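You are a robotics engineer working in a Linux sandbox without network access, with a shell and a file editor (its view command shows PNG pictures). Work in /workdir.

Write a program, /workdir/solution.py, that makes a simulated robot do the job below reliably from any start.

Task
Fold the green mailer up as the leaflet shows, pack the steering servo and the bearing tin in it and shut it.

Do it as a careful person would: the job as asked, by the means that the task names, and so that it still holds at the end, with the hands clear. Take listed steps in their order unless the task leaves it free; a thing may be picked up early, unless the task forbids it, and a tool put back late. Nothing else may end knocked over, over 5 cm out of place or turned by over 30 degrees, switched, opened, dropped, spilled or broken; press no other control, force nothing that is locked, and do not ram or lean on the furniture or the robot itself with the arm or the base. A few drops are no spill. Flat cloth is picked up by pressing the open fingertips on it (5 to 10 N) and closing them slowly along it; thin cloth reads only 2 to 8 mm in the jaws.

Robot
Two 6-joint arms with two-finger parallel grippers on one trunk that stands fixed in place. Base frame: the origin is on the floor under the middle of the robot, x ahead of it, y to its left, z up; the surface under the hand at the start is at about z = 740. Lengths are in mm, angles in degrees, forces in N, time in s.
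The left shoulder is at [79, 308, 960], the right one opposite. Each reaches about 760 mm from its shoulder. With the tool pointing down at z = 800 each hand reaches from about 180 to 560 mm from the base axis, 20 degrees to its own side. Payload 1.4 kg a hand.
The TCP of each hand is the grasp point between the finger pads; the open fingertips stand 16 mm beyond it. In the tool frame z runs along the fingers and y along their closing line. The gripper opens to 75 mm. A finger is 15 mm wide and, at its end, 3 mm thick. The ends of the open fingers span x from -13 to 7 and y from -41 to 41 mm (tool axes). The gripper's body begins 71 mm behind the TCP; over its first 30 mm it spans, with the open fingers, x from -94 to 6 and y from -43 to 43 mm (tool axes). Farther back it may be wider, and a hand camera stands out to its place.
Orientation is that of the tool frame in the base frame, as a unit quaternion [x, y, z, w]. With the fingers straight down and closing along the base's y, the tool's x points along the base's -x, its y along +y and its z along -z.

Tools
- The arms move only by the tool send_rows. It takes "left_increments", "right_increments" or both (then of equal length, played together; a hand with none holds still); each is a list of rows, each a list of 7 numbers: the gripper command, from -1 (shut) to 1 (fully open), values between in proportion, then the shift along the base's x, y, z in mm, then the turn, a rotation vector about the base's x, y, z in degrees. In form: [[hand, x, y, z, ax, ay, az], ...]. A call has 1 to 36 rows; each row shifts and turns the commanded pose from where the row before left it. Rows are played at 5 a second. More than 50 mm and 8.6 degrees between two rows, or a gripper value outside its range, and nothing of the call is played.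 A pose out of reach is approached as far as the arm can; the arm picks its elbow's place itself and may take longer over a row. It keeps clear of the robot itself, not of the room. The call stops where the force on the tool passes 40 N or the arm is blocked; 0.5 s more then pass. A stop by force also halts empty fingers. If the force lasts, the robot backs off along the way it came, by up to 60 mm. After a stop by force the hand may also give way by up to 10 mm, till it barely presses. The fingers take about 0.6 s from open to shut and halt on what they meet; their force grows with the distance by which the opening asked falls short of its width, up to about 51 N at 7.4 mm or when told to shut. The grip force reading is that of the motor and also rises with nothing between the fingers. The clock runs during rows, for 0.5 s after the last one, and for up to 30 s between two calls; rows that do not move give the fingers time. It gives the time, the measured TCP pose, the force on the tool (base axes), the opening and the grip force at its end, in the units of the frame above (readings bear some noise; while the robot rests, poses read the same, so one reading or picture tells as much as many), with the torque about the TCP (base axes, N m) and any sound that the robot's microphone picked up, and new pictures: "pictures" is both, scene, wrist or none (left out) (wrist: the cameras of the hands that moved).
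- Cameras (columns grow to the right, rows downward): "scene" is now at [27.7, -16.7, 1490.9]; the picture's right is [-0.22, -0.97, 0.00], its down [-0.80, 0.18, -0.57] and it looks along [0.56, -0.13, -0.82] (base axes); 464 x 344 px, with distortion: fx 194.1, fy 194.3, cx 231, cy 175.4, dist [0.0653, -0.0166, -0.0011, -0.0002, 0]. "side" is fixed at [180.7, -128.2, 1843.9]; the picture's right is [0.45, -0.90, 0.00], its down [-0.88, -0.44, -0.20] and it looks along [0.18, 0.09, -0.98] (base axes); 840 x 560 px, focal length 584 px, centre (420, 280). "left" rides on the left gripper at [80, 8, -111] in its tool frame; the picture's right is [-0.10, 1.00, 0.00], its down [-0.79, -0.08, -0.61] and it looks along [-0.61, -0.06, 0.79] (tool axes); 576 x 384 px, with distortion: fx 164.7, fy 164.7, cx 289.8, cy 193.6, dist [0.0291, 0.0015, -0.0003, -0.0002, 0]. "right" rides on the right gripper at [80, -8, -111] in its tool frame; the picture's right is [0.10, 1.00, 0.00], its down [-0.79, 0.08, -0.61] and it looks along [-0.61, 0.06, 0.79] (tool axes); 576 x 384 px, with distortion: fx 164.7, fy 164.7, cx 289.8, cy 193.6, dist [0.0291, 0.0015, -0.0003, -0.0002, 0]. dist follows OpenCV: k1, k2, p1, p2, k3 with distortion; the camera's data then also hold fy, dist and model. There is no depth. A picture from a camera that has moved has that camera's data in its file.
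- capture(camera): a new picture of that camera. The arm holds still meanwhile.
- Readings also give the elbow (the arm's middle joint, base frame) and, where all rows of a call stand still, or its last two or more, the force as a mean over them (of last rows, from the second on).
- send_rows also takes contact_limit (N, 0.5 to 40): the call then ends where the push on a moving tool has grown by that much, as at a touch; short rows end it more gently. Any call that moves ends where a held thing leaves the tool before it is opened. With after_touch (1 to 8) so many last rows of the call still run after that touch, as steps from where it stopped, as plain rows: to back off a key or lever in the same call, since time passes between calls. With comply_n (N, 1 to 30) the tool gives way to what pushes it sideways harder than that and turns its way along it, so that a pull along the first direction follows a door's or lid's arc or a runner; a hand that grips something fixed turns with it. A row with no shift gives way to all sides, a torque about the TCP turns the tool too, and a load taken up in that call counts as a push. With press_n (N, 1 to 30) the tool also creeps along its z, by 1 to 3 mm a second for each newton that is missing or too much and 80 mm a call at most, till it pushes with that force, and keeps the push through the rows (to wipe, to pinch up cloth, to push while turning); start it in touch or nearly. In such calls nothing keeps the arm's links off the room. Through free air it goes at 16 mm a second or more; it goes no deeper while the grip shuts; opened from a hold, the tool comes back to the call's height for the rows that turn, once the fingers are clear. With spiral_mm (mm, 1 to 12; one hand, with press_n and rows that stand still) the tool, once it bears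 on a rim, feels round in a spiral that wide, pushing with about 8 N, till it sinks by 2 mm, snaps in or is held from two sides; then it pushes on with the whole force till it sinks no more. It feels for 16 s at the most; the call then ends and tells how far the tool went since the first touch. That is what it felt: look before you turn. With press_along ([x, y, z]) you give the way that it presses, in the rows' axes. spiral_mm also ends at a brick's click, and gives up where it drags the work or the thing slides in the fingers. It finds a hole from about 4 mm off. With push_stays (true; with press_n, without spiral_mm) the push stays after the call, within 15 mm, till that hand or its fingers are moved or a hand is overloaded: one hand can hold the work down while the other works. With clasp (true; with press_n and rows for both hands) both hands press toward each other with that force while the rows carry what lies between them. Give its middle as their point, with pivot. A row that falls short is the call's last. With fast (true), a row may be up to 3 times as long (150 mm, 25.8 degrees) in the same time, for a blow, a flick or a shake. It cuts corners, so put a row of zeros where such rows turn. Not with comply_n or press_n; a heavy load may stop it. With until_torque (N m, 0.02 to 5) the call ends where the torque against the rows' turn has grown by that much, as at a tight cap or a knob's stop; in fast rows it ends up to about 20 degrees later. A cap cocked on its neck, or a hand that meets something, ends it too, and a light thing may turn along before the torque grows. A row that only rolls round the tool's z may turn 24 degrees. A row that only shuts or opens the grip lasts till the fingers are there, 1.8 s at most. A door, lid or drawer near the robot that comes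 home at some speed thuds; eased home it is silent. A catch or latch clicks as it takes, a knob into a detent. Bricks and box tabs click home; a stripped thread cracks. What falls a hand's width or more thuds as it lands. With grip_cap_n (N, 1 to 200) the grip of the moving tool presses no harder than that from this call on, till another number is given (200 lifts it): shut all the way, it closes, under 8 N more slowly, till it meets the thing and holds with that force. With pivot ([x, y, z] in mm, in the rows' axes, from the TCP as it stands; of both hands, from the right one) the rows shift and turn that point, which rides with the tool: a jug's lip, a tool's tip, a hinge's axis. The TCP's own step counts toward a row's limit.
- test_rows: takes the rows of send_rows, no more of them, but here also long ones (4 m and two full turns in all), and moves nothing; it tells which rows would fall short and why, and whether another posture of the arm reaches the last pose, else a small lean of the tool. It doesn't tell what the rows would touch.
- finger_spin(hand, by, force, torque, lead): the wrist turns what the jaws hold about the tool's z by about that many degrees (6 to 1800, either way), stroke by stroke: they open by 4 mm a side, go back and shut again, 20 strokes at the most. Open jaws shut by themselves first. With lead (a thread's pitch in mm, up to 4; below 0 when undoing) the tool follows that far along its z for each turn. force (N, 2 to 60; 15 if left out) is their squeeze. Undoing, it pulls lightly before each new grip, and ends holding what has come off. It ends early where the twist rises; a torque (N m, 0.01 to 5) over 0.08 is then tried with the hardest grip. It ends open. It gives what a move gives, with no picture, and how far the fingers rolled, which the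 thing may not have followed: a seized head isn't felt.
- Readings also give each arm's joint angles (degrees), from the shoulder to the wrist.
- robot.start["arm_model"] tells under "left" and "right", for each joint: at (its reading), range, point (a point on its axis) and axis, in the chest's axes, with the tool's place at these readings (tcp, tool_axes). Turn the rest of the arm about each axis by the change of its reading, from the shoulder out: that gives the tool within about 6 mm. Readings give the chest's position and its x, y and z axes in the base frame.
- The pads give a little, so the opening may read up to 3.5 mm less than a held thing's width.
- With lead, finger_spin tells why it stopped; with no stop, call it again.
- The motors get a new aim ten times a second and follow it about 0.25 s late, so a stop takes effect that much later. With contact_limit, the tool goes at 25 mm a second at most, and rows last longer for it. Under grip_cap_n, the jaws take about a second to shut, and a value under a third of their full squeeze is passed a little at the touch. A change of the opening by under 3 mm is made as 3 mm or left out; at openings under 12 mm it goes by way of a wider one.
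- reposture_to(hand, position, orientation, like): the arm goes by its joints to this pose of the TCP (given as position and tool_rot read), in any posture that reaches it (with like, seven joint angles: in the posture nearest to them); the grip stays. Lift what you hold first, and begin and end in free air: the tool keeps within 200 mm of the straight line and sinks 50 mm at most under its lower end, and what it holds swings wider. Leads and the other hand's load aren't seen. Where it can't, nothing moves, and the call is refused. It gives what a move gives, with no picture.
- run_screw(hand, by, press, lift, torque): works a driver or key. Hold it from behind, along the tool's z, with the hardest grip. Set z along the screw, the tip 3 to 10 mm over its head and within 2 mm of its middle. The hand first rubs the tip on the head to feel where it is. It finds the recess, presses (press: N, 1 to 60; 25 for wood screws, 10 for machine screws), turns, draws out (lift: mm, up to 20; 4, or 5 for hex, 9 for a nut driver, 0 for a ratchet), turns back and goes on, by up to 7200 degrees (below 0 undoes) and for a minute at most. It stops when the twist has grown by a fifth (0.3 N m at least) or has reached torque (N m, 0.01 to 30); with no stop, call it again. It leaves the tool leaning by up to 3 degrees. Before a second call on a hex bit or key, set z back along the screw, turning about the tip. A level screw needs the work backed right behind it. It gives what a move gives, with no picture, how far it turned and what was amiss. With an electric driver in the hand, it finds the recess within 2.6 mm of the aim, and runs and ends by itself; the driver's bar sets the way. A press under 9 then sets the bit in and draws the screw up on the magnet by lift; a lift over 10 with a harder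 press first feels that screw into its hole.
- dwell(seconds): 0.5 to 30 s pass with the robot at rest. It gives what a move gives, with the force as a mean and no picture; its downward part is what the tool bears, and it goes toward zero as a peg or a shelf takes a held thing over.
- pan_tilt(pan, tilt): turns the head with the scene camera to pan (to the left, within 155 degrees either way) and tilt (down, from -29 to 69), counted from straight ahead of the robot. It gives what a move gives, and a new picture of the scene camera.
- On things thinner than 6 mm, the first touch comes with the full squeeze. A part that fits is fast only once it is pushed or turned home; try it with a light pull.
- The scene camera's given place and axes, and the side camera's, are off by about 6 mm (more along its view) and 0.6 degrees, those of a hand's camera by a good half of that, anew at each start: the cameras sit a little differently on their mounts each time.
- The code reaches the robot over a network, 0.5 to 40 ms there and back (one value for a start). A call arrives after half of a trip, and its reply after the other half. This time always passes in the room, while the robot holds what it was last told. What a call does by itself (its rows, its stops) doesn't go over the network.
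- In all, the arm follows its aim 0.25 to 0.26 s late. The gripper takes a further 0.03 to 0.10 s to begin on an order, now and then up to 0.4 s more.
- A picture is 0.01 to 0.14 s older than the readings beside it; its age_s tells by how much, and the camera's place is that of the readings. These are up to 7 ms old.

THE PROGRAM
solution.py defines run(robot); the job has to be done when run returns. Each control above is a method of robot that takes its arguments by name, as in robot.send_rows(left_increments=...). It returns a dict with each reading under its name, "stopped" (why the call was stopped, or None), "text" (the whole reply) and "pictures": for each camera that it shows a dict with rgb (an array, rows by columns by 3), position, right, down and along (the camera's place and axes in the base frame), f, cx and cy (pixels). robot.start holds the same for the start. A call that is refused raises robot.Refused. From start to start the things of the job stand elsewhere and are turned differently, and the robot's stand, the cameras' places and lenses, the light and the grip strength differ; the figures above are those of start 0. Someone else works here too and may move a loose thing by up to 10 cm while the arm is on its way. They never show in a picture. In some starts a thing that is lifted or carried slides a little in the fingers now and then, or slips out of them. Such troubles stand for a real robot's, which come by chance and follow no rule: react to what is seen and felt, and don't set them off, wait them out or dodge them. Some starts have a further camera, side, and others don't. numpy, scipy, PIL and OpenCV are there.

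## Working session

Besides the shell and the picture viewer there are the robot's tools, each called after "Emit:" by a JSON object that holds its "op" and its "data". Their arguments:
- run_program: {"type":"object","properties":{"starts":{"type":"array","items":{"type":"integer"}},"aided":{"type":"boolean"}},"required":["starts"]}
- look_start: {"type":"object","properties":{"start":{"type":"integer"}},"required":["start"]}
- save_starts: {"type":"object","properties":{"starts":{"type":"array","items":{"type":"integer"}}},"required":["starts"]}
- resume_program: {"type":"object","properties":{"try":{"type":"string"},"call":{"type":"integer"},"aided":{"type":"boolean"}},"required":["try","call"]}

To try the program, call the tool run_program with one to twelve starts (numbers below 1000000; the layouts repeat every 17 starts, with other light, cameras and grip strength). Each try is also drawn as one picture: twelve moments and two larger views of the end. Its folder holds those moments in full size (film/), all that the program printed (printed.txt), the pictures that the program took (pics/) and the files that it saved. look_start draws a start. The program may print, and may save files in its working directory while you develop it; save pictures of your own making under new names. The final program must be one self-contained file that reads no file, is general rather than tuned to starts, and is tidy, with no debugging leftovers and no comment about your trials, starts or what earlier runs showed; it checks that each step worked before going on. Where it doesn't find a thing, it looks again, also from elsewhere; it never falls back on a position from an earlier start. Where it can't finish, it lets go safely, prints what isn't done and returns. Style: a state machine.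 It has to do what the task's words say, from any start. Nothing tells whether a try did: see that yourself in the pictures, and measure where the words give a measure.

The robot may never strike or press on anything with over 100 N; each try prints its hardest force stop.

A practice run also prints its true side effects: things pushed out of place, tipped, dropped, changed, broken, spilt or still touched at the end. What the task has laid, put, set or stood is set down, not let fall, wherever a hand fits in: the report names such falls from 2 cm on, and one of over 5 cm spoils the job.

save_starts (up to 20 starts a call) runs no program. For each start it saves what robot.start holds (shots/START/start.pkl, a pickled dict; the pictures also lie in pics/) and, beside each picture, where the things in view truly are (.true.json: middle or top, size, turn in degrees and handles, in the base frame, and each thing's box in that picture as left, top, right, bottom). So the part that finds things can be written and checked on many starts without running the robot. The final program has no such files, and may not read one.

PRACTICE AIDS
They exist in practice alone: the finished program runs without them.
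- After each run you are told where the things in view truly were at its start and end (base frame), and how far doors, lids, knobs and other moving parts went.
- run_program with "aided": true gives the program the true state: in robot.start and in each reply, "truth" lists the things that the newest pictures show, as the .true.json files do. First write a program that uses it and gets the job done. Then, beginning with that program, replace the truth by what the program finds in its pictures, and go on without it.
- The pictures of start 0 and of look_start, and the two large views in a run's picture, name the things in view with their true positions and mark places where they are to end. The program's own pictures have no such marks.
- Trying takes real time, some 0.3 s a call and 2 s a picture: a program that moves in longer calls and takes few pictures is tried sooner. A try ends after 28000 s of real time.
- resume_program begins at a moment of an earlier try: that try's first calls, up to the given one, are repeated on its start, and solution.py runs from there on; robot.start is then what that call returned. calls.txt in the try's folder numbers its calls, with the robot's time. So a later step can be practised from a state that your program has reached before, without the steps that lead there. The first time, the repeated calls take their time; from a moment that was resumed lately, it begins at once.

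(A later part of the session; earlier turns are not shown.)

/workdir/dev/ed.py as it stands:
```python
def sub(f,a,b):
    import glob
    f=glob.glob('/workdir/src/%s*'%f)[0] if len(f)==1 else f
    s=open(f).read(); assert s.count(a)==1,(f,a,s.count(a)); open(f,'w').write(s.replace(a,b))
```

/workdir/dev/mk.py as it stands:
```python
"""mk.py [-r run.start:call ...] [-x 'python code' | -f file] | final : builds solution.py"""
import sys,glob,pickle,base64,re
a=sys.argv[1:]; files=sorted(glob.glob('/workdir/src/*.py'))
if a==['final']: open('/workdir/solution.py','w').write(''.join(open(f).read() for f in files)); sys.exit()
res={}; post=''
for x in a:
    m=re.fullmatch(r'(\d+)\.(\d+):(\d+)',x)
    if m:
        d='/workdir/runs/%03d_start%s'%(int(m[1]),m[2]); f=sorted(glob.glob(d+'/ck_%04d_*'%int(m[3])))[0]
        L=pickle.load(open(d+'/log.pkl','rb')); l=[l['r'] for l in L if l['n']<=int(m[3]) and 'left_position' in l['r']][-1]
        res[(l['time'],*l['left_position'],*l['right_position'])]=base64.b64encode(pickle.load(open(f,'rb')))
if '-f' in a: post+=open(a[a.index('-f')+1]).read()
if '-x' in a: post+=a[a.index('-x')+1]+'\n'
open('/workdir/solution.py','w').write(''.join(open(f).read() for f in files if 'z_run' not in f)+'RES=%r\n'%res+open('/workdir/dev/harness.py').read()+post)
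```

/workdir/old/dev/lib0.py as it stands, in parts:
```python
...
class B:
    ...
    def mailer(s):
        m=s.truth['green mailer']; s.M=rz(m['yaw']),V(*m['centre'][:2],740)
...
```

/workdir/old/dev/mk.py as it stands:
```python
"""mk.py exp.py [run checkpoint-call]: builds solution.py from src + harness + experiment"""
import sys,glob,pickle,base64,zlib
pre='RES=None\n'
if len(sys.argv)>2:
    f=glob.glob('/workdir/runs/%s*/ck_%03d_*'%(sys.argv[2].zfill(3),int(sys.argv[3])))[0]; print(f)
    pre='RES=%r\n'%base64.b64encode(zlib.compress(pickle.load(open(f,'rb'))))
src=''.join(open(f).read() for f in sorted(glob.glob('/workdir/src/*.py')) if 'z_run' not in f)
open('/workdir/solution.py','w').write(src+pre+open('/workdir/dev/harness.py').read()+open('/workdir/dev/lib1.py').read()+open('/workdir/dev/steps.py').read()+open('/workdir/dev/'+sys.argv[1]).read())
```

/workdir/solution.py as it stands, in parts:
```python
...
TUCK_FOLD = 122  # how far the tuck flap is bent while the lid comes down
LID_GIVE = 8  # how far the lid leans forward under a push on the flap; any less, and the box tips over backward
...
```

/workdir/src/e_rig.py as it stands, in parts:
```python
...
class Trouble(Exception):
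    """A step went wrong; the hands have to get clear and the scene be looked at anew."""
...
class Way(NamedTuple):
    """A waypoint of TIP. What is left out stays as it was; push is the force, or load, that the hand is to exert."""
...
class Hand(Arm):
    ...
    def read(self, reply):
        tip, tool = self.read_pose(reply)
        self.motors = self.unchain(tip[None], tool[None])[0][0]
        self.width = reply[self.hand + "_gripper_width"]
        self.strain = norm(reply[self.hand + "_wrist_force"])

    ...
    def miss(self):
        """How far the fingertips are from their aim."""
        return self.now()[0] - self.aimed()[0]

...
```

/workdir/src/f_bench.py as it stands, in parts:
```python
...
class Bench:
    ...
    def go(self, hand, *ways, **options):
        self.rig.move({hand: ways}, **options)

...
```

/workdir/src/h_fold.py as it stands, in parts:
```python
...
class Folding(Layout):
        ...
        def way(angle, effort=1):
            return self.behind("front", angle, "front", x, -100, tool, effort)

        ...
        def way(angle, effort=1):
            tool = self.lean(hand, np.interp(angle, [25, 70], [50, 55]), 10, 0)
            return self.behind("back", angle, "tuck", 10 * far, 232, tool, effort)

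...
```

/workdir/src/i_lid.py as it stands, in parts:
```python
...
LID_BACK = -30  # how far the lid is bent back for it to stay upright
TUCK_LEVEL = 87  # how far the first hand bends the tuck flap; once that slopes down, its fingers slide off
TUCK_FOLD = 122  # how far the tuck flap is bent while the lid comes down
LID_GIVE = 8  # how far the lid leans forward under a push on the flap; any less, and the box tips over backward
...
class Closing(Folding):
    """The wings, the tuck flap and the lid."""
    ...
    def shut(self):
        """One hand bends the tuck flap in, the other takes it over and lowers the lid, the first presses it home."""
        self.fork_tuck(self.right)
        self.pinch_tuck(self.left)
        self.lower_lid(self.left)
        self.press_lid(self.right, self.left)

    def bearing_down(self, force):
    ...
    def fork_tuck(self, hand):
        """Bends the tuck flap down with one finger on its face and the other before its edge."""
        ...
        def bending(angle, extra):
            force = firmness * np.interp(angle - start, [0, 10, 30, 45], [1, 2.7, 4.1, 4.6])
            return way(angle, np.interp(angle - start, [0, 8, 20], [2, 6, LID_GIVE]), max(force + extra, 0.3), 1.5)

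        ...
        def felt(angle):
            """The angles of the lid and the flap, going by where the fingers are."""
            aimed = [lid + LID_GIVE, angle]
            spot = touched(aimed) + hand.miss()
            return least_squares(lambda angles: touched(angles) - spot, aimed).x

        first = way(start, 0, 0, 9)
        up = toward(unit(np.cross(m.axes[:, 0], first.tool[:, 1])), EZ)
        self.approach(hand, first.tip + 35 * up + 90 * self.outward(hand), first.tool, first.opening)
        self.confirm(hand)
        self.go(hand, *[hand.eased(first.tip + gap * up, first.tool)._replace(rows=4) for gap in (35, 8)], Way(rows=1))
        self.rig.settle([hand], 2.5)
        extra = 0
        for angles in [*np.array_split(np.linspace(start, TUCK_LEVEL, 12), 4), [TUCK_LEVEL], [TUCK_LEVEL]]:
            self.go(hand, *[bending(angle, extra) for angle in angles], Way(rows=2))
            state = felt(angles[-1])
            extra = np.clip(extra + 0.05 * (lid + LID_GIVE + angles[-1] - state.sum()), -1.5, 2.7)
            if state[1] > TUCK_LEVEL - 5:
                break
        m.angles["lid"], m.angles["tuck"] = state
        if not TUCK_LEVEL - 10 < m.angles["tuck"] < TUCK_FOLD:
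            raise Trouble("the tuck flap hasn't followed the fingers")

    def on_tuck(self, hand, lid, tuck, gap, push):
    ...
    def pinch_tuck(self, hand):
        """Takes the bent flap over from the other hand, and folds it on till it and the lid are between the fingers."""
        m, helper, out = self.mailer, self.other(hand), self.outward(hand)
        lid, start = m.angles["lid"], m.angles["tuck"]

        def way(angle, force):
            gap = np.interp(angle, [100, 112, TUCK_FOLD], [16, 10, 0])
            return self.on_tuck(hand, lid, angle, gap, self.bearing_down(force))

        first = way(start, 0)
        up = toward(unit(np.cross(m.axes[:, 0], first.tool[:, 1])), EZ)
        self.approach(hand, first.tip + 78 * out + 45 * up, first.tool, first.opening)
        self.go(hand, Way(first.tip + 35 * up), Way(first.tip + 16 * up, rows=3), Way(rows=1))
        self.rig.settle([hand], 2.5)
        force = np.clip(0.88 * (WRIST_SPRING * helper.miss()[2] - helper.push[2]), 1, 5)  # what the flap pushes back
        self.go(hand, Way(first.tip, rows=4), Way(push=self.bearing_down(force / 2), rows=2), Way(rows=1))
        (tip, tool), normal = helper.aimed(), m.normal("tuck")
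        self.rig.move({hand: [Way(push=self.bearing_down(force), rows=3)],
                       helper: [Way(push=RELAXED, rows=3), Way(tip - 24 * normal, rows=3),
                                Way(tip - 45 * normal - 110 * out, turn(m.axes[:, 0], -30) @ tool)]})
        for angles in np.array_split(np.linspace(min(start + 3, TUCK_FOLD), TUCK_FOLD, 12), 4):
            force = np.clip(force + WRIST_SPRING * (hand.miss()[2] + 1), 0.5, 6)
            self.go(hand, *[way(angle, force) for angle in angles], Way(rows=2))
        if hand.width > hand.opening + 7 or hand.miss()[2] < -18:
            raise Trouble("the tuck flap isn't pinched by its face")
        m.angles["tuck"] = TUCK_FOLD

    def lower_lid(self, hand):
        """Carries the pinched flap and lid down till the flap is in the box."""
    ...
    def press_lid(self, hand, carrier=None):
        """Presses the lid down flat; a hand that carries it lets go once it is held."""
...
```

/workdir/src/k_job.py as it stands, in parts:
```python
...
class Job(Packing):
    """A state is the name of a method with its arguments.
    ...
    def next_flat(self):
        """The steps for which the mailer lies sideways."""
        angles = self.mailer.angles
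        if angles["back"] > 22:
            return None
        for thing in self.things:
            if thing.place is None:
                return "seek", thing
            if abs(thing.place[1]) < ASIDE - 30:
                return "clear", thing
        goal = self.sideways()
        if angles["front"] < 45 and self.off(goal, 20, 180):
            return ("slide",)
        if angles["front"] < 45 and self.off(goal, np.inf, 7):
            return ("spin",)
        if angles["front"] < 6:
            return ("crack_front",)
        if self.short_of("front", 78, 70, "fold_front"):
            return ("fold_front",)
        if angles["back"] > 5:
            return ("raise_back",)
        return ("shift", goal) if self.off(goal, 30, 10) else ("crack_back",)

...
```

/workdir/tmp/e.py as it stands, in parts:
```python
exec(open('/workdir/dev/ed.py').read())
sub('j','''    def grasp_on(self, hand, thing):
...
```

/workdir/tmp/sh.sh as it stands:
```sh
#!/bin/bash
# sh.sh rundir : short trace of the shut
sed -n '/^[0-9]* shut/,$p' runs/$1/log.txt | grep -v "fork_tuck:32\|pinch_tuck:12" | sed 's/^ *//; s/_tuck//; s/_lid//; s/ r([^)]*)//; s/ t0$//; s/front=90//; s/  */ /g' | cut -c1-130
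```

```bash
cd /workdir && cat dev/reobs.py dev/ob.py | head -70; sed -n '/^def track/,/^def search_place/p' src/d_sight.py
```

```text
"""reobs.py run [n..]: replays observe/confirm calls"""
exec(open('/workdir/dev/ob.py').read())
r=sys.argv[1]; O=obs(r); want=list(map(int,sys.argv[2:])); ims=[]
def ab(c): return c.replace('front_ear','fe').replace('back_ear','be').replace('outer','o').replace('inner','i').replace('wing','w').replace('top','t')
for o in O:
    if want and o[1] not in want: continue
    if o[0]=='confirm':
        v=view(r,o[1],O); m=Mailer(*o[2]); f=search_place(m,[v]); print(o[1],'confirm',f.origin-m.origin,'%.1f gain %.0f of %.0f'%(f.yaw-m.yaw,agreement(f,[v])-agreement(m,[v]),agreement(m,[v]))); ims.append(draw(v,m,f,s=1))
    if o[0]=='observe':
        vs=[view(r,n,O) for n in range(o[1]-o[2]+1,o[1]+1)]; t0=time.process_time(); f=recognise([Mailer(*g) for g in o[3]],vs,*o[6]); dt=time.process_time()-t0
        t=truth_of(o[4],o[5]) if 'green mailer' in o[4] else Mailer(*o[3][0])
        print(o[1],'observe %.1fs share %.3f'%(dt,share_seen(f,vs)),f.origin-t.origin,'%.1f'%wrap(f.yaw-t.yaw),'score-truth %.0f'%(agreement(f,vs)-agreement(t,vs)),' '.join('%s=%.0f(%+.0f)'%(ab(c),t.angles[c],f.angles[c]-t.angles[c]) for c in CREASES if abs(f.angles[c]-t.angles[c])>3))
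        ims+=[draw(v,f,s=1.24 if v.cam=='scene' else 1) for v in vs]
if want: sheet(ims,3)
exec(open('/workdir/dev/load.py').read())
import json
def rundir(r):
    a=str(r).split('.'); return glob.glob('/workdir/runs/%s_%s'%(a[0].zfill(3),'start'+a[1] if a[1:] else '*'))[0]
def obs(r): return pickle.load(open(rundir(r)+'/obs.pkl','rb'))
def base(r):
    L=pickle.load(open(rundir(r)+'/log.pkl','rb')); return L[0]['n']
_P={}
def picfile(r,n):
    if r not in _P:
        L=pickle.load(open(rundir(r)+'/log.pkl','rb')); ns=[l['n'] for l in L if l['name'] in('capture','pan_tilt')]
        fs=sorted(glob.glob(rundir(r)+'/pics/*.png'),key=lambda f:int(f.split('/')[-1].split('_')[0])); _P[r]=dict(zip(ns[::-1],fs[::-1]))
    return _P[r][n]
def view(r,n,O=None):
    _,_,cam,pos,axes=next(o for o in O or obs(r) if o[0]=='view' and o[1]==n)
    f=picfile(r,n); j=json.load(open(f[:-3]+'json'))
    j=j.get('camera',j) if isinstance(j.get('camera'),dict) else j
    v=View(dict(j,rgb=cv2.imread(f)[...,::-1].copy())); v.position,v.axes=pos,axes; v.cam=cam; v.n=n; return v
def draw(v,*ms,s=1.5,ev=False):
    im=(255*(v.rgb[...,::-1]/255)**.75).astype('uint8') if not ev else cv2.cvtColor(((v.evidence+1)*127).astype('uint8'),cv2.COLOR_GRAY2BGR)
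    im=cv2.resize(im,None,fx=s,fy=s,interpolation=cv2.INTER_CUBIC)
    for m,c in zip(ms,[(0,0,255),(255,0,255),(0,255,255)]):
        for o in m.outlines(): cv2.polylines(im,[np.round(((v.project(o)+.5)*s-.5)*8).astype(np.int32)],True,c,1,cv2.LINE_AA,3)
    cv2.putText(im,str(v.n),(4,16),0,.55,(0,0,255),2); return im
def sheet(ims,n=2,f='/workdir/tmp/a.png'):
    H=max(i.shape[0] for i in ims); W=max(i.shape[1] for i in ims)
    ims=[np.pad(i,((0,H-i.shape[0]),(0,W-i.shape[1]),(0,0))) for i in ims]; ims+=[0*ims[0]]*(-len(ims)%n)
    cv2.imwrite(f,np.vstack([np.hstack(ims[i:i+n]) for i in range(0,len(ims),n)]))
def truth_of(T,gauge):
    exec(open('/workdir/dev/harness.py').read().split('class _U')[0],globals()); t=Tap.__new__(Tap); t.__dict__['truth']=T; m=t.true_mailer()
    return Mailer(gauge[0]+gauge[2]+turn(EZ,gauge[1])@(m.origin-gauge[2]),m.yaw+gauge[1],m.angles)
def ck(r,n=None):
    import types,zlib,io
    mod=types.ModuleType('sol'); sys.modules['sol']=mod
    for c in (Job,Rig,Hand,Mailer,Way,Thing,Table): setattr(mod,c.__name__,c)
    f=sorted(glob.glob(rundir(r)+('/ck_*' if n is None else '/ck_%04d_*'%n)))[0]
    return pickle.loads(zlib.decompress(pickle.load(open(f,'rb'))))[3]
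def track(mailer, views, creases=(), reaches=(20, 14, 10, 6, 4, 3, 3)):
    """Fits the mailer's place and the angles of these creases to the views."""
    own = 3 + len(creases)
    spread = vec(15, 15, 6, *[15] * len(creases), *[0.7, 0.7, 0.7, 0.15, 0.15, 0.15, 0.3] * len(views))
    drift, fitted = np.zeros(len(spread)), mailer
    for reach in reaches:
        blocks, all_misses = [], []
        for i, view in enumerate(views):
            panels, places, pixels, normals = silhouette(fitted, view)
            if not len(places):
                continue
            misses, seen = find_outline(view, pixels, normals, reach)
            panels, places, gradient = panels[seen], places[seen], view.gradient(places[seen], normals[seen])
            block, camera = np.zeros((len(places), len(spread))), slice(own + 7 * i, own + 7 * i + 7)
            block[:, :own] = (gradient[:, None] @ levers(fitted, panels, places, creases))[:, 0]
            block[:, camera] = camera_jacobian(view, places, gradient)
            blocks.append(block)
            all_misses.append(misses[seen] - block[:, camera] @ drift[camera])
        if not blocks:
            break
        step, _ = robust_step(np.vstack(blocks), np.concatenate(all_misses), max(0.5, reach / 6), spread, drift)
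        drift += step
        fitted = mailer.moved(*drift[:3])
        for name, change in zip(creases, drift[3:]):
            fitted.angles[name] = np.clip(fitted.angles[name] + change, -8, 100)
    return fitted


def agreement(mailer, views):
    """Square millimetres of card that the views show where this mailer would be, less what they show else."""
    outlines, total = mailer.outlines(), 0
    points, cuts = np.vstack(outlines), np.cumsum([len(outline) for outline in outlines])[:-1]
    for view in views:
        mask = np.zeros(view.evidence.shape, np.uint8)
        for polygon in np.split(np.round(view.project(points) * 8).astype(np.int32), cuts):
            cv2.fillPoly(mask, [polygon], 1, shift=3)
        pixel = 1.2 * (view.position[2] - TABLE) / view.focal[0]
        total += cv2.mean(view.evidence, mask)[0] * cv2.countNonZero(mask) * pixel**2
    return total


def search_place(mailer, views):
```

```bash
cd /workdir && python3 - <<'E'
exec(open('/workdir/dev/ed.py').read())
sub('i','''TUCK_LEVEL = 87  # how far the first hand bends the tuck flap; once that slopes down, its fingers slide off
''','''TUCK_LEVEL = 96  # lid and tuck flap together at the handover; fingers slide off a flap that slopes much either way
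TUCK_REST = 55  # about where the flap springs back to from there
''')
sub('i','''        self.fork_tuck(self.right)
        self.pinch_tuck(self.left)
        self.lower_lid(self.left)
        self.press_lid(self.right, self.left)
''','''        angles = self.mailer.angles
        try:
            self.fork_tuck(self.right)
            self.pinch_tuck(self.left)
            self.lower_lid(self.left)
            self.press_lid(self.right, self.left)
        finally:
            if angles["lid"] < 68:
                angles["tuck"] = min(angles["tuck"], TUCK_REST)
''')
sub('i','''        extra = 0
        for angles in [*np.array_split(np.linspace(start, TUCK_LEVEL, 12), 4), [TUCK_LEVEL], [TUCK_LEVEL]]:
            self.go(hand, *[bending(angle, extra) for angle in angles], Way(rows=2))
            state = felt(angles[-1])
            extra = np.clip(extra + 0.05 * (lid + LID_GIVE + angles[-1] - state.sum()), -1.5, 2.7)
            if state[1] > TUCK_LEVEL - 5:
                break
        m.angles["lid"], m.angles["tuck"] = state
        if not TUCK_LEVEL - 10 < m.angles["tuck"] < TUCK_FOLD:
            raise Trouble("the tuck flap hasn't followed the fingers")
''','''        extra, end = 0, TUCK_LEVEL - lid - LID_GIVE
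        for angles in np.array_split(np.linspace(start, end, 12), 4) + [[end]] * 5:  # the last bit by more push alone
            self.go(hand, *[bending(angle, extra) for angle in angles], Way(rows=2))
            state = felt(angles[-1])
            if state.sum() > TUCK_LEVEL - 1:
                break
            lack = lid + LID_GIVE + angles[-1] - state.sum()
            extra = np.clip(extra + 0.05 * lack + 0.35 * (angles[-1] == end), -1.5, 3.5)
        m.angles["tuck"] = state[1]
        if not TUCK_LEVEL - 6 < state.sum() < TUCK_LEVEL + 24:
            raise Trouble("the tuck flap hasn't followed the fingers")
        m.angles["lid"] = state[0]
''')
sub('i','''            self.go(hand, *[way(angle, force) for angle in angles], Way(rows=2))
        if hand.width > hand.opening + 7 or hand.miss()[2] < -18:
            raise Trouble("the tuck flap isn't pinched by its face")
''','''            self.go(hand, *[way(angle, force) for angle in angles], Way(rows=2))
            if norm(hand.miss()) > 15:
                raise Trouble("the finger has slid on the tuck flap")
        if hand.width > hand.opening + 7:
            raise Trouble("the tuck flap isn't pinched by its face")
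''')
E
grep -n "def copy" -A8 src/b_card.py; grep -n "self.mailer = \|self.mailer, " src/*.py | head -20
cat > tmp/x.py <<'E'
TRACE=('fork_tuck','pinch_tuck','lower_lid','press_lid','open_lid')
Job.TRIES['shut']=5
def patch(job):
    low=Closing.lower_lid
    def lower_lid(self,hand):
        if self.tries['shut',]<3: raise Trouble('SABOTAGE')
        low(self,hand)
    Closing.lower_lid=lower_lid
E
cat > tmp/sh2.sh <<'E'
#!/bin/bash
# very short trace: last two fork stages, first and last pinch stage
for d in "$@"; do echo == $d; tmp/sh.sh $(basename $d) | awk '/fork:36/{p=l; l=$0; n++; next} {if(l){print p; print l " n" n; l=""; n=0}; print}' | awk '/pinch:22/{k++; if(k==1)print; else q=$0; next} {if(q){print q; q=""}; k=0; print}' | grep -v "recover\|press:\|pinch:15\|lower:\|SABOT\|is folded\|shut$" | sed 's/ F([^)]*,\([^,)]*\))/ F\1/; s/ w[0-9]*//'; done
E
chmod +x tmp/sh2.sh; python3 dev/mk.py 148.8103:481 148.8104:532 148.8108:501 148.8110:465 148.8111:550 145.8006:519 145.8007:495 -f tmp/x.py
```

```text
81:    def copy(self, **angles):
82-        return Mailer(self.origin, self.yaw, {**self.angles, **angles}, self.tipped)
83-
84-    def moved(self, x, y, yaw):
85-        return Mailer(self.origin + vec(x, y, 0), self.yaw + yaw, self.angles, self.tipped)
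86-
87-    def roll(self, side):
88-        """Takes the wall of side L or R to be finished."""
89-        self.angles.update({name + side: angle for name, angle in LOCKED.items()}, front=89, back=89)
src/f_bench.py:31:        self.mailer, self.table, self.things = None, None, things_to_pack()
src/f_bench.py:104:        m, goals = self.mailer, {}
src/f_bench.py:115:        m, views = self.mailer, [self.rig.survey()] + [self.rig.look(hand) for hand in hands]
src/f_bench.py:126:        self.mailer, self.last_seen, self.upset = found, dict(found.angles), False
src/f_bench.py:134:        found = search_place(self.mailer, views)
src/f_bench.py:135:        better = agreement(found, views) > 1.07 * agreement(self.mailer, views) + 500
src/g_flat.py:30:        self.mailer, self.table = mailer, Table(scene, mailer, self.things)
src/g_flat.py:90:        self.mailer = m.moved(*way[:2], 0)
src/g_flat.py:97:        m, goal = self.mailer, self.sideways()
src/g_flat.py:123:        self.mailer = m.moved(0, 0, by)
src/g_flat.py:139:        self.mailer = poses[-1]
src/h_fold.py:10:        m, hand = self.mailer, self.lid_side()
src/h_fold.py:40:        m, holder = self.mailer, self.lid_side()
src/h_fold.py:59:        m, holder = self.mailer, self.lid_side()
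src/h_fold.py:75:        m, hand = self.mailer, self.lid_side()
src/h_fold.py:100:        m, hand = self.mailer, self.other(self.lid_side())
src/h_fold.py:107:        m, hand, holder = self.mailer, self.left, self.right
src/h_fold.py:128:        m, holder, s, out = self.mailer, self.other(hand), -hand.side, 45 * self.outward(hand)
src/h_fold.py:181:        m, tipper, s = self.mailer, self.other(hand), -hand.side
src/h_fold.py:193:        m, out, tool = self.mailer, self.outward(hand), self.lean(hand, 55, -5, -10)
```

Emit:
{"op": "resume_program", "data": {"try": "148_start8103", "call": 481, "aided": true}}

```text
start 8103: the program ran to its end; ended at 1263 s after 155 calls; force stops 0; side effects: none; picture: runs/154_start8103/film.png
truly, at the start (base frame, mm): green mailer middle [440.0, 125.0, 741.0], turned -70.0 degrees; steering servo middle [480.0, 342.0, 750.0], turned -82.0 degrees; green mailer inside top [443.0, 126.0, 743.0], turned -70.0 degrees; bearing tin middle [435.0, -275.0, 748.0], turned -84.0 degrees; green mailer right front ear middle [400.0, -8.0, 741.0], turned to -0.0 degrees (shut 90.0, open 0.0); green mailer right wall top middle [491.0, -20.0, 741.0], turned to 0.0 degrees (shut 90.0, open 0.0); green mailer right inner wall middle [502.0, -50.0, 741.0], turned to 0.0 degrees (shut 90.0, open 0.0); green mailer front wall middle [361.0, 97.0, 741.0], turned to 0.0 degrees (shut 90.0, open 0.0); green mailer right outer wall middle [480.0, 11.0, 741.0], turned to -0.0 degrees (shut 90.0, open 0.0); green mailer right back ear middle [554.0, 48.0, 741.0], turned to 0.0 degrees (shut 90.0, open 0.0); green mailer left front ear middle [325.0, 202.0, 741.0], turned to -0.0 degrees (shut 90.0, open 0.0); green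 mailer left inner wall middle [377.0, 299.0, 741.0], turned to 0.0 degrees (shut 90.0, open 0.0); green mailer back wall middle [518.0, 153.0, 741.0], turned to -0.0 degrees (shut 90.0, open 0.0); green mailer left wall top middle [388.0, 269.0, 741.0], turned to 0.0 degrees (shut 90.0, open 0.0); green mailer left outer wall middle [399.0, 238.0, 741.0], turned to -0.0 degrees (shut 90.0, open 0.0); green mailer right lid wing middle [630.0, 86.0, 741.0], turned to 0.0 degrees (shut 90.0, open 0.0)
truly, at the end (base frame, mm): green mailer middle [386.0, 2.0, 741.0], turned -99.0 degrees; steering servo middle [400.0, 32.0, 753.0], turned -8.0 degrees; green mailer inside top [390.0, 1.0, 743.0], turned -99.0 degrees; bearing tin middle [379.0, -26.0, 751.0], turned -94.0 degrees; green mailer left wall top middle [400.0, 89.0, 801.0], turned to 84.6 degrees (shut 90.0, open 0.0); green mailer right wall top middle [372.0, -85.0, 801.0], turned to 80.4 degrees (shut 90.0, open 0.0); green mailer left outer wall middle [400.0, 92.0, 771.0], turned to 89.5 degrees (shut 90.0, open 0.0); green mailer right outer wall middle [372.0, -88.0, 771.0], turned to 89.6 degrees (shut 90.0, open 0.0); green mailer left inner wall middle [399.0, 85.0, 772.0], turned to 94.7 degrees (shut 90.0, open 0.0); green mailer left lid wing middle [399.0, 79.0, 777.0], turned to 94.5 degrees (shut 90.0, open 0.0); green mailer right inner wall middle [373.0, -81.0, 773.0], turned to 98.8 degrees (shut 90.0, open 0.0); green mailer right lid wing middle [374.0, -75.0, 777.0], turned to 93.5 degrees (shut 90.0, open 0.0)
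truly, parts that move: green mailer right front ear turns from 90 (shut) to 0 (open) degrees: -0 at the start, -0 to -0 on the way, -0 at the end; green mailer right wall top turns from 90 (shut) to 0 (open) degrees: 0 at the start, 0 to 80.5 on the way, 80.4 at the end; green mailer right inner wall turns from 90 (shut) to 0 (open) degrees: 0 at the start, 0 to 98.8 on the way, 98.8 at the end; green mailer front wall turns from 90 (shut) to 0 (open) degrees: 0 at the start, 0 to 89.9 on the way, 89.2 at the end; green mailer right outer wall turns from 90 (shut) to 0 (open) degrees: -0 at the start, -0 to 89.6 on the way, 89.6 at the end; green mailer right back ear turns from 90 (shut) to 0 (open) degrees: 0 at the start, 0 to 0 on the way, 0 at the end; green mailer left front ear turns from 90 (shut) to 0 (open) degrees: -0 at the start, -0 to 89.5 on the way, 89.5 at the end; green mailer left inner wall turns from 90 (shut) to 0 (open) degrees: 0 at the start, 0 to 94.7 on the way, 94.7 at the end
636 END done
```

Emit:
{"op": "resume_program", "data": {"try": "148_start8108", "call": 501, "aided": true}}

```text
start 8108: the program ran to its end; ended at 1310 s after 165 calls; force stops 0; side effects: none; picture: runs/155_start8108/film.png
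truly, at the start (base frame, mm): green mailer middle [246.0, -22.0, 741.0], turned -122.0 degrees; steering servo middle [349.0, 315.0, 750.0], turned -114.0 degrees; green mailer inside top [249.0, -24.0, 743.0], turned -122.0 degrees; bearing tin middle [337.0, -327.0, 748.0], turned -58.0 degrees; green mailer right back ear middle [256.0, -160.0, 741.0], turned to 0.0 degrees (shut 90.0, open 0.0); green mailer left wall top middle [328.0, 108.0, 741.0], turned to 0.0 degrees (shut 90.0, open 0.0); green mailer right lid wing middle [332.0, -196.0, 741.0], turned to 0.0 degrees (shut 90.0, open 0.0); green mailer left inner wall middle [345.0, 135.0, 741.0], turned to 0.0 degrees (shut 90.0, open 0.0); green mailer left outer wall middle [310.0, 80.0, 741.0], turned to -0.0 degrees (shut 90.0, open 0.0); green mailer back wall middle [317.0, -67.0, 741.0], turned to -0.0 degrees (shut 90.0, open 0.0); green mailer left front ear middle [236.0, 116.0, 741.0], turned to -0.0 degrees (shut 90.0, open 0.0); green mailer lid middle [386.0, -110.0, 741.0], turned to -0.0 degrees (shut 90.0, open 0.0); green mailer left back ear middle [375.0, 28.0, 741.0], turned to 0.0 degrees (shut 90.0, open 0.0); green mailer right outer wall middle [182.0, -124.0, 741.0], turned to -0.0 degrees (shut 90.0, open 0.0); green mailer right wall top middle [164.0, -152.0, 741.0], turned to 0.0 degrees (shut 90.0, open 0.0); green mailer tuck flap middle [452.0, -152.0, 741.0], turned to -0.0 degrees (shut 90.0, open 0.0)
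truly, at the end (base frame, mm): green mailer middle [402.0, 18.0, 741.0], turned -99.0 degrees; steering servo middle [415.0, 46.0, 753.0], turned 172.0 degrees; green mailer inside top [406.0, 18.0, 743.0], turned -99.0 degrees; bearing tin middle [405.0, -10.0, 751.0], turned -129.0 degrees; green mailer left wall top middle [415.0, 105.0, 801.0], turned to 84.7 degrees (shut 90.0, open 0.0); orange phase lead middle [603.0, -459.0, 750.0]; blue phase lead middle [604.0, 417.0, 750.0]; green mailer left outer wall middle [416.0, 108.0, 771.0], turned to 89.5 degrees (shut 90.0, open 0.0); yellow phase lead middle [603.0, 507.0, 750.0]; green mailer left inner wall middle [414.0, 101.0, 772.0], turned to 94.6 degrees (shut 90.0, open 0.0); green mailer right wall top middle [388.0, -68.0, 801.0], turned to 79.4 degrees (shut 90.0, open 0.0); green mailer left lid wing middle [414.0, 95.0, 777.0], turned to 95.3 degrees (shut 90.0, open 0.0); green mailer right outer wall middle [388.0, -72.0, 771.0], turned to 89.6 degrees (shut 90.0, open 0.0); green mailer right inner wall middle [389.0, -65.0, 773.0], turned to 99.7 degrees (shut 90.0, open 0.0); second lead board middle [628.0, -459.0, 743.0], turned -90.0 degrees; first lead board middle [628.0, 462.0, 743.0], turned -90.0 degrees
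truly, parts that move: green mailer right back ear turns from 90 (shut) to 0 (open) degrees: 0 at the start, 0 to 0 on the way, 0 at the end; green mailer left wall top turns from 90 (shut) to 0 (open) degrees: 0 at the start, 0 to 84.7 on the way, 84.7 at the end; green mailer right lid wing turns from 90 (shut) to 0 (open) degrees: 0 at the start, 0 to 94.6 on the way, 94.5 at the end; green mailer left inner wall turns from 90 (shut) to 0 (open) degrees: 0 at the start, 0 to 94.6 on the way, 94.6 at the end; green mailer left outer wall turns from 90 (shut) to 0 (open) degrees: -0 at the start, -0 to 89.6 on the way, 89.5 at the end; green mailer back wall turns from 90 (shut) to 0 (open) degrees: -0 at the start, -0 to 91.3 on the way, 91.1 at the end; green mailer left front ear turns from 90 (shut) to 0 (open) degrees: -0 at the start, -0 to 89.5 on the way, 89.5 at the end; green mailer lid turns from 90 (shut) to 0 (open) degrees: -0 at the start, -1.2 to 91.4 on the way, 91.4 at the end
666 END done
```

Emit:
{"op": "resume_program", "data": {"try": "145_start8007", "call": 495, "aided": true}}

```text
start 8007: the program ran to its end; ended at 1268 s after 155 calls; force stops 0; side effects: none; picture: runs/156_start8007/film.png
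truly, at the start (base frame, mm): green mailer middle [383.0, -140.0, 741.0], turned -120.0 degrees; steering servo middle [473.0, 240.0, 750.0], turned -125.0 degrees; green mailer inside top [386.0, -142.0, 743.0], turned -120.0 degrees; bearing tin middle [466.0, -376.0, 748.0], turned -86.0 degrees; green mailer left front ear middle [367.0, -3.0, 741.0], turned to -0.0 degrees (shut 90.0, open 0.0); green mailer left wall top middle [459.0, -7.0, 741.0], turned to 0.0 degrees (shut 90.0, open 0.0); green mailer left inner wall middle [475.0, 21.0, 741.0], turned to 0.0 degrees (shut 90.0, open 0.0); green mailer left outer wall middle [443.0, -35.0, 741.0], turned to -0.0 degrees (shut 90.0, open 0.0); green mailer front wall middle [310.0, -98.0, 741.0], turned to 0.0 degrees (shut 90.0, open 0.0); green mailer right inner wall middle [290.0, -301.0, 741.0], turned to 0.0 degrees (shut 90.0, open 0.0); green mailer left back ear middle [509.0, -84.0, 741.0], turned to 0.0 degrees (shut 90.0, open 0.0); green mailer right wall top middle [306.0, -273.0, 741.0], turned to 0.0 degrees (shut 90.0, open 0.0); green mailer right front ear middle [256.0, -195.0, 741.0], turned to -0.0 degrees (shut 90.0, open 0.0); green mailer back wall middle [455.0, -182.0, 741.0], turned to -0.0 degrees (shut 90.0, open 0.0); green mailer right outer wall middle [323.0, -244.0, 741.0], turned to -0.0 degrees (shut 90.0, open 0.0); green mailer right back ear middle [399.0, -277.0, 741.0], turned to 0.0 degrees (shut 90.0, open 0.0)
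truly, at the end (base frame, mm): green mailer middle [400.0, 0.0, 741.0], turned -101.0 degrees; steering servo middle [408.0, 25.0, 753.0], turned 172.0 degrees; green mailer inside top [404.0, 0.0, 743.0], turned -101.0 degrees; bearing tin middle [394.0, -28.0, 751.0], turned -156.0 degrees; green mailer right wall top middle [384.0, -86.0, 801.0], turned to 81.3 degrees (shut 90.0, open 0.0); green mailer right outer wall middle [383.0, -89.0, 771.0], turned to 89.6 degrees (shut 90.0, open 0.0); green mailer left wall top middle [416.0, 86.0, 801.0], turned to 84.0 degrees (shut 90.0, open 0.0); green mailer right inner wall middle [385.0, -82.0, 773.0], turned to 97.9 degrees (shut 90.0, open 0.0); green mailer right lid wing middle [386.0, -76.0, 777.0], turned to 94.6 degrees (shut 90.0, open 0.0); green mailer left outer wall middle [417.0, 90.0, 771.0], turned to 89.6 degrees (shut 90.0, open 0.0); green mailer left inner wall middle [415.0, 83.0, 772.0], turned to 95.3 degrees (shut 90.0, open 0.0); green mailer left lid wing middle [415.0, 76.0, 777.0], turned to 95.1 degrees (shut 90.0, open 0.0)
truly, parts that move: green mailer left front ear turns from 90 (shut) to 0 (open) degrees: -0 at the start, -0 to 89.5 on the way, 89.5 at the end; green mailer left wall top turns from 90 (shut) to 0 (open) degrees: 0 at the start, 0 to 84 on the way, 84 at the end; green mailer left inner wall turns from 90 (shut) to 0 (open) degrees: 0 at the start, 0 to 95.4 on the way, 95.3 at the end; green mailer left outer wall turns from 90 (shut) to 0 (open) degrees: -0 at the start, -0 to 89.6 on the way, 89.6 at the end; green mailer front wall turns from 90 (shut) to 0 (open) degrees: 0 at the start, 0 to 89.9 on the way, 89.2 at the end; green mailer right inner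 wall turns from 90 (shut) to 0 (open) degrees: 0 at the start, 0 to 97.9 on the way, 97.9 at the end; green mailer left back ear turns from 90 (shut) to 0 (open) degrees: 0 at the start, 0 to 0 on the way, 0 at the end; green mailer right wall top turns from 90 (shut) to 0 (open) degrees: 0 at the start, 0 to 81.4 on the way, 81.3 at the end
650 END done
```

```bash
cd /workdir && tmp/sh2.sh $(ls -d runs/* | tail -3)
```

```text
== runs/154_start8103
502 fork:36 R(46,1,162) e(2,1,2) F5 (388,-6) -90
504 fork:36 R(47,2,162) e(3,1,2) F5 (388,-6) -90 n9
515 pinch:22 L(-31,30,157) e(-2,-4,2) F4 lid=8 (389,-6) -89
521 pinch:22 L(-31,27,135) e(-2,-3,-5) F3 back=91 tuck=128 (388,-6) -89
(389,-1) -89 e(1,-1) 0.1 lid=1(+3) tuck=63(+2)
552 fork:36 R(45,-1,161) e(1,2,1) F1 (388,-6) -89
554 fork:36 R(46,-1,161) e(2,2,2) F2 (388,-6) -89 n9
563 pinch:22 L(-33,29,148) e(-4,-2,-7) F3 lid=6 tuck=103 (388,-6) -89
569 pinch:22 L(-33,27,136) e(-4,-0,-3) F4 lid=8 tuck=126 (387,-6) -89
(388,0) -89 e(1,-2) -0.2 lid=1(+3) tuck=65(+1)
598 fork:36 R(45,-2,161) e(1,1,1) F1 (387,-4) -89
600 fork:36 R(45,-2,160) e(1,1,0) F2 tuck=90 (387,-4) -89 n8
610 pinch:22 L(-32,28,148) e(-3,-2,-6) F4 tuck=104 (387,-4) -89
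616 pinch:22 L(-31,28,137) e(-2,1,-2) F3 tuck=126 (387,-4) -89
(387,7) -99 e(1,-0) -0.2 
636 END done
== runs/155_start8108
522 fork:36 R(44,6,163) e(-0,2,2) F4 tuck=87 (404,5) -89
524 fork:36 R(44,6,163) e(-0,2,2) F6 (404,5) -89 n9
533 pinch:22 L(-28,36,151) e(1,-2,-4) F4 back=91 lid=11 tuck=97 (405,4) -88
539 pinch:22 L(-29,29,140) e(0,-4,-2) F3 lid=9 tuck=121 (405,4) -88
(402,2) -88 e(-0,1) 0.0 lid=2(+3) tuck=66(+1)
570 fork:36 R(45,-2,161) e(1,3,1) F2 tuck=88 (405,5) -88
572 fork:36 R(45,-2,161) e(1,3,1) F2 (405,5) -88 n9
584 pinch:22 L(-32,26,148) e(-3,-3,-7) F3 tuck=104 (405,5) -88
590 pinch:22 L(-31,26,135) e(-2,1,-3) F3 tuck=128 (404,5) -88
(401,1) -88 e(0,0) 0.4 lid=-0(+3) tuck=70(-2)
622 fork:36 R(45,2,162) e(1,3,2) F2 lid=6 tuck=87 (404,5) -88
624 fork:36 R(46,0,160) e(2,1,-0) F2 tuck=91 (404,5) -88 n9
634 pinch:22 L(-32,31,148) e(-3,-2,-5) F4 lid=4 tuck=106 (404,5) -88
640 pinch:22 L(-32,30,137) e(-3,2,-2) F4 tuck=129 (404,4) -88
(399,15) -99 e(-0,1) 0.2 
666 END done
== runs/156_start8007
516 fork:36 R(45,-9,160) e(1,-2,2) F5 (399,-3) -91
518 fork:36 R(45,-10,159) e(1,-3,1) F5 (399,-3) -91 n9
528 pinch:22 L(-30,19,152) e(-1,-5,-3) F5 back=91 lid=18 (402,-4) -89
534 pinch:22 L(-30,20,136) e(-1,-1,0) F4 tuck=118 (405,-5) -90
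(406,-5) -90 e(0,0) -0.6 lid=7(+4) tuck=64(-2)
564 fork:36 R(45,-14,158) e(1,0,1) F2 (405,-5) -90
566 fork:36 R(45,-15,158) e(1,0,0) F3 (405,-5) -90 n9
576 pinch:22 L(-33,13,148) e(-4,-5,-6) F4 tuck=96 (405,-5) -90
582 pinch:22 L(-31,17,134) e(-2,-0,0) F5 tuck=125 (403,-6) -90
(403,-6) -90 e(-0,1) -0.1 lid=7(+3) tuck=68(-1)
612 fork:36 R(44,-13,160) e(-0,0,1) F1 (403,-6) -90
614 fork:36 R(45,-14,158) e(0,-1,-0) F2 tuck=84 (403,-6) -90 n9
624 pinch:22 L(-32,12,148) e(-3,-5,-5) F3 tuck=97 (403,-6) -90
630 pinch:22 L(-31,17,135) e(-2,0,1) F4 lid=14 tuck=124 (401,-6) -90
(401,0) -101 e(0,1) 0.1 
650 END done
```

```bash
cd /workdir
cp -r src old/src_156
python3 - <<'E'
exec(open('/workdir/dev/ed.py').read())
sub('i','''        for angles in np.array_split(np.linspace(start, end, 12), 4) + [[end]] * 5:  # the last bit by more push alone
''','''        for angles in [*np.array_split(np.linspace(start, end - 1.5, 12), 4), *np.arange(end, end + 9, 1.5)[:, None]]:
''')
sub('i','''            if state.sum() > TUCK_LEVEL - 1:
                break
            lack = lid + LID_GIVE + angles[-1] - state.sum()
            extra = np.clip(extra + 0.05 * lack + 0.35 * (angles[-1] == end), -1.5, 3.5)
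''','''            if state.sum() > TUCK_LEVEL:
                break
            extra = np.clip(extra + 0.05 * (lid + LID_GIVE + angles[-1] - state.sum()), -1.5, 2.7)
''')
E
python3 dev/mk.py 148.8103:481 148.8104:532 148.8108:501 148.8110:465 148.8111:550 145.8006:519 145.8007:495 -f tmp/x.py
```

```text
(no output)
```

Emit:
{"op": "resume_program", "data": {"try": "148_start8103", "call": 481, "aided": true}}

```text
start 8103: the program ran to its end; ended at 1256 s after 144 calls; force stops 0; side effects: none; picture: runs/157_start8103/film.png
truly, at the start (base frame, mm): green mailer middle [440.0, 125.0, 741.0], turned -70.0 degrees; steering servo middle [480.0, 342.0, 750.0], turned -82.0 degrees; green mailer inside top [443.0, 126.0, 743.0], turned -70.0 degrees; bearing tin middle [435.0, -275.0, 748.0], turned -84.0 degrees; green mailer right front ear middle [400.0, -8.0, 741.0], turned to -0.0 degrees (shut 90.0, open 0.0); green mailer right wall top middle [491.0, -20.0, 741.0], turned to 0.0 degrees (shut 90.0, open 0.0); green mailer right inner wall middle [502.0, -50.0, 741.0], turned to 0.0 degrees (shut 90.0, open 0.0); green mailer front wall middle [361.0, 97.0, 741.0], turned to 0.0 degrees (shut 90.0, open 0.0); green mailer right outer wall middle [480.0, 11.0, 741.0], turned to -0.0 degrees (shut 90.0, open 0.0); green mailer right back ear middle [554.0, 48.0, 741.0], turned to 0.0 degrees (shut 90.0, open 0.0); green mailer left front ear middle [325.0, 202.0, 741.0], turned to -0.0 degrees (shut 90.0, open 0.0); green mailer left inner wall middle [377.0, 299.0, 741.0], turned to 0.0 degrees (shut 90.0, open 0.0); green mailer back wall middle [518.0, 153.0, 741.0], turned to -0.0 degrees (shut 90.0, open 0.0);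 green mailer left wall top middle [388.0, 269.0, 741.0], turned to 0.0 degrees (shut 90.0, open 0.0); green mailer left outer wall middle [399.0, 238.0, 741.0], turned to -0.0 degrees (shut 90.0, open 0.0); green mailer right lid wing middle [630.0, 86.0, 741.0], turned to 0.0 degrees (shut 90.0, open 0.0)
truly, at the end (base frame, mm): green mailer middle [388.0, 6.0, 741.0], turned -101.0 degrees; steering servo middle [401.0, 35.0, 753.0], turned -8.0 degrees; green mailer inside top [392.0, 5.0, 743.0], turned -101.0 degrees; bearing tin middle [381.0, -22.0, 751.0], turned -95.0 degrees; green mailer left wall top middle [404.0, 92.0, 801.0], turned to 84.6 degrees (shut 90.0, open 0.0); green mailer right wall top middle [371.0, -80.0, 801.0], turned to 80.4 degrees (shut 90.0, open 0.0); green mailer left outer wall middle [405.0, 95.0, 771.0], turned to 89.5 degrees (shut 90.0, open 0.0); green mailer right outer wall middle [371.0, -84.0, 771.0], turned to 89.6 degrees (shut 90.0, open 0.0); green mailer left inner wall middle [403.0, 88.0, 772.0], turned to 94.7 degrees (shut 90.0, open 0.0); green mailer left lid wing middle [403.0, 82.0, 777.0], turned to 94.5 degrees (shut 90.0, open 0.0); green mailer right inner wall middle [372.0, -77.0, 773.0], turned to 98.8 degrees (shut 90.0, open 0.0); green mailer right lid wing middle [374.0, -71.0, 777.0], turned to 93.5 degrees (shut 90.0, open 0.0)
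truly, parts that move: green mailer right front ear turns from 90 (shut) to 0 (open) degrees: -0 at the start, -0 to -0 on the way, -0 at the end; green mailer right wall top turns from 90 (shut) to 0 (open) degrees: 0 at the start, 0 to 80.5 on the way, 80.4 at the end; green mailer right inner wall turns from 90 (shut) to 0 (open) degrees: 0 at the start, 0 to 98.8 on the way, 98.8 at the end; green mailer front wall turns from 90 (shut) to 0 (open) degrees: 0 at the start, 0 to 89.9 on the way, 89.2 at the end; green mailer right outer wall turns from 90 (shut) to 0 (open) degrees: -0 at the start, -0 to 89.6 on the way, 89.6 at the end; green mailer right back ear turns from 90 (shut) to 0 (open) degrees: 0 at the start, 0 to 0 on the way, 0 at the end; green mailer left front ear turns from 90 (shut) to 0 (open) degrees: -0 at the start, -0 to 89.5 on the way, 89.5 at the end; green mailer left inner wall turns from 90 (shut) to 0 (open) degrees: 0 at the start, 0 to 94.7 on the way, 94.7 at the end
625 END done
```

Emit:
{"op": "resume_program", "data": {"try": "148_start8108", "call": 501, "aided": true}}

```text
start 8108: the program ran to its end; ended at 1304 s after 158 calls; force stops 0; side effects: none; picture: runs/158_start8108/film.png
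truly, at the start (base frame, mm): green mailer middle [246.0, -22.0, 741.0], turned -122.0 degrees; steering servo middle [349.0, 315.0, 750.0], turned -114.0 degrees; green mailer inside top [249.0, -24.0, 743.0], turned -122.0 degrees; bearing tin middle [337.0, -327.0, 748.0], turned -58.0 degrees; green mailer right back ear middle [256.0, -160.0, 741.0], turned to 0.0 degrees (shut 90.0, open 0.0); green mailer left wall top middle [328.0, 108.0, 741.0], turned to 0.0 degrees (shut 90.0, open 0.0); green mailer right lid wing middle [332.0, -196.0, 741.0], turned to 0.0 degrees (shut 90.0, open 0.0); green mailer left inner wall middle [345.0, 135.0, 741.0], turned to 0.0 degrees (shut 90.0, open 0.0); green mailer left outer wall middle [310.0, 80.0, 741.0], turned to -0.0 degrees (shut 90.0, open 0.0); green mailer back wall middle [317.0, -67.0, 741.0], turned to -0.0 degrees (shut 90.0, open 0.0); green mailer left front ear middle [236.0, 116.0, 741.0], turned to -0.0 degrees (shut 90.0, open 0.0); green mailer lid middle [386.0, -110.0, 741.0], turned to -0.0 degrees (shut 90.0, open 0.0); green mailer left back ear middle [375.0, 28.0, 741.0], turned to 0.0 degrees (shut 90.0, open 0.0); green mailer right outer wall middle [182.0, -124.0, 741.0], turned to -0.0 degrees (shut 90.0, open 0.0); green mailer right wall top middle [164.0, -152.0, 741.0], turned to 0.0 degrees (shut 90.0, open 0.0); green mailer tuck flap middle [452.0, -152.0, 741.0], turned to -0.0 degrees (shut 90.0, open 0.0)
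truly, at the end (base frame, mm): green mailer middle [400.0, 15.0, 741.0], turned -99.0 degrees; steering servo middle [415.0, 42.0, 753.0], turned 171.0 degrees; green mailer inside top [404.0, 14.0, 743.0], turned -99.0 degrees; bearing tin middle [404.0, -14.0, 751.0], turned -130.0 degrees; green mailer left wall top middle [414.0, 102.0, 801.0], turned to 84.7 degrees (shut 90.0, open 0.0); orange phase lead middle [603.0, -459.0, 750.0]; blue phase lead middle [604.0, 417.0, 750.0]; yellow phase lead middle [603.0, 507.0, 750.0]; green mailer right wall top middle [387.0, -72.0, 801.0], turned to 79.4 degrees (shut 90.0, open 0.0); green mailer left outer wall middle [415.0, 105.0, 771.0], turned to 89.5 degrees (shut 90.0, open 0.0); green mailer left inner wall middle [414.0, 98.0, 772.0], turned to 94.6 degrees (shut 90.0, open 0.0); green mailer left lid wing middle [413.0, 91.0, 777.0], turned to 95.3 degrees (shut 90.0, open 0.0); green mailer right outer wall middle [386.0, -75.0, 771.0], turned to 89.6 degrees (shut 90.0, open 0.0); green mailer right inner wall middle [387.0, -68.0, 773.0], turned to 99.7 degrees (shut 90.0, open 0.0); green mailer right lid wing middle [389.0, -62.0, 777.0], turned to 94.5 degrees (shut 90.0, open 0.0); second lead board middle [628.0, -459.0, 743.0], turned -90.0 degrees
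truly, parts that move: green mailer right back ear turns from 90 (shut) to 0 (open) degrees: 0 at the start, 0 to 0 on the way, 0 at the end; green mailer left wall top turns from 90 (shut) to 0 (open) degrees: 0 at the start, 0 to 84.7 on the way, 84.7 at the end; green mailer right lid wing turns from 90 (shut) to 0 (open) degrees: 0 at the start, 0 to 94.6 on the way, 94.5 at the end; green mailer left inner wall turns from 90 (shut) to 0 (open) degrees: 0 at the start, 0 to 94.6 on the way, 94.6 at the end; green mailer left outer wall turns from 90 (shut) to 0 (open) degrees: -0 at the start, -0 to 89.6 on the way, 89.5 at the end; green mailer back wall turns from 90 (shut) to 0 (open) degrees: -0 at the start, -0 to 91.3 on the way, 91.2 at the end; green mailer left front ear turns from 90 (shut) to 0 (open) degrees: -0 at the start, -0 to 89.5 on the way, 89.5 at the end; green mailer lid turns from 90 (shut) to 0 (open) degrees: -0 at the start, -1.2 to 91.3 on the way, 91.3 at the end
659 END done
```

Emit:
{"op": "resume_program", "data": {"try": "145_start8007", "call": 495, "aided": true}}

```text
start 8007: the program ran to its end; ended at 1271 s after 154 calls; force stops 0; side effects: none; picture: runs/159_start8007/film.png
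truly, at the start (base frame, mm): green mailer middle [383.0, -140.0, 741.0], turned -120.0 degrees; steering servo middle [473.0, 240.0, 750.0], turned -125.0 degrees; green mailer inside top [386.0, -142.0, 743.0], turned -120.0 degrees; bearing tin middle [466.0, -376.0, 748.0], turned -86.0 degrees; green mailer left front ear middle [367.0, -3.0, 741.0], turned to -0.0 degrees (shut 90.0, open 0.0); green mailer left wall top middle [459.0, -7.0, 741.0], turned to 0.0 degrees (shut 90.0, open 0.0); green mailer left inner wall middle [475.0, 21.0, 741.0], turned to 0.0 degrees (shut 90.0, open 0.0); green mailer left outer wall middle [443.0, -35.0, 741.0], turned to -0.0 degrees (shut 90.0, open 0.0); green mailer front wall middle [310.0, -98.0, 741.0], turned to 0.0 degrees (shut 90.0, open 0.0); green mailer right inner wall middle [290.0, -301.0, 741.0], turned to 0.0 degrees (shut 90.0, open 0.0); green mailer left back ear middle [509.0, -84.0, 741.0], turned to 0.0 degrees (shut 90.0, open 0.0); green mailer right wall top middle [306.0, -273.0, 741.0], turned to 0.0 degrees (shut 90.0, open 0.0); green mailer right front ear middle [256.0, -195.0, 741.0], turned to -0.0 degrees (shut 90.0, open 0.0); green mailer back wall middle [455.0, -182.0, 741.0], turned to -0.0 degrees (shut 90.0, open 0.0); green mailer right outer wall middle [323.0, -244.0, 741.0], turned to -0.0 degrees (shut 90.0, open 0.0); green mailer right back ear middle [399.0, -277.0, 741.0], turned to 0.0 degrees (shut 90.0, open 0.0)
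truly, at the end (base frame, mm): green mailer middle [399.0, 1.0, 741.0], turned -99.0 degrees; steering servo middle [406.0, 26.0, 753.0], turned 173.0 degrees; green mailer inside top [403.0, 0.0, 743.0], turned -99.0 degrees; bearing tin middle [392.0, -27.0, 751.0], turned -155.0 degrees; green mailer right wall top middle [386.0, -86.0, 801.0], turned to 81.3 degrees (shut 90.0, open 0.0); green mailer left wall top middle [413.0, 88.0, 801.0], turned to 84.0 degrees (shut 90.0, open 0.0); green mailer right outer wall middle [385.0, -89.0, 771.0], turned to 89.6 degrees (shut 90.0, open 0.0); green mailer right inner wall middle [386.0, -82.0, 773.0], turned to 97.9 degrees (shut 90.0, open 0.0); green mailer left outer wall middle [413.0, 91.0, 771.0], turned to 89.6 degrees (shut 90.0, open 0.0); green mailer right lid wing middle [388.0, -76.0, 777.0], turned to 94.6 degrees (shut 90.0, open 0.0); green mailer left inner wall middle [412.0, 84.0, 772.0], turned to 95.3 degrees (shut 90.0, open 0.0); green mailer left lid wing middle [412.0, 78.0, 777.0], turned to 95.1 degrees (shut 90.0, open 0.0)
truly, parts that move: green mailer left front ear turns from 90 (shut) to 0 (open) degrees: -0 at the start, -0 to 89.5 on the way, 89.5 at the end; green mailer left wall top turns from 90 (shut) to 0 (open) degrees: 0 at the start, 0 to 84 on the way, 84 at the end; green mailer left inner wall turns from 90 (shut) to 0 (open) degrees: 0 at the start, 0 to 95.4 on the way, 95.3 at the end; green mailer left outer wall turns from 90 (shut) to 0 (open) degrees: -0 at the start, -0 to 89.6 on the way, 89.6 at the end; green mailer front wall turns from 90 (shut) to 0 (open) degrees: 0 at the start, 0 to 89.9 on the way, 89.2 at the end; green mailer right inner wall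 turns from 90 (shut) to 0 (open) degrees: 0 at the start, 0 to 97.9 on the way, 97.9 at the end; green mailer left back ear turns from 90 (shut) to 0 (open) degrees: 0 at the start, 0 to 0 on the way, 0 at the end; green mailer right wall top turns from 90 (shut) to 0 (open) degrees: 0 at the start, 0 to 81.4 on the way, 81.3 at the end
649 END done
```

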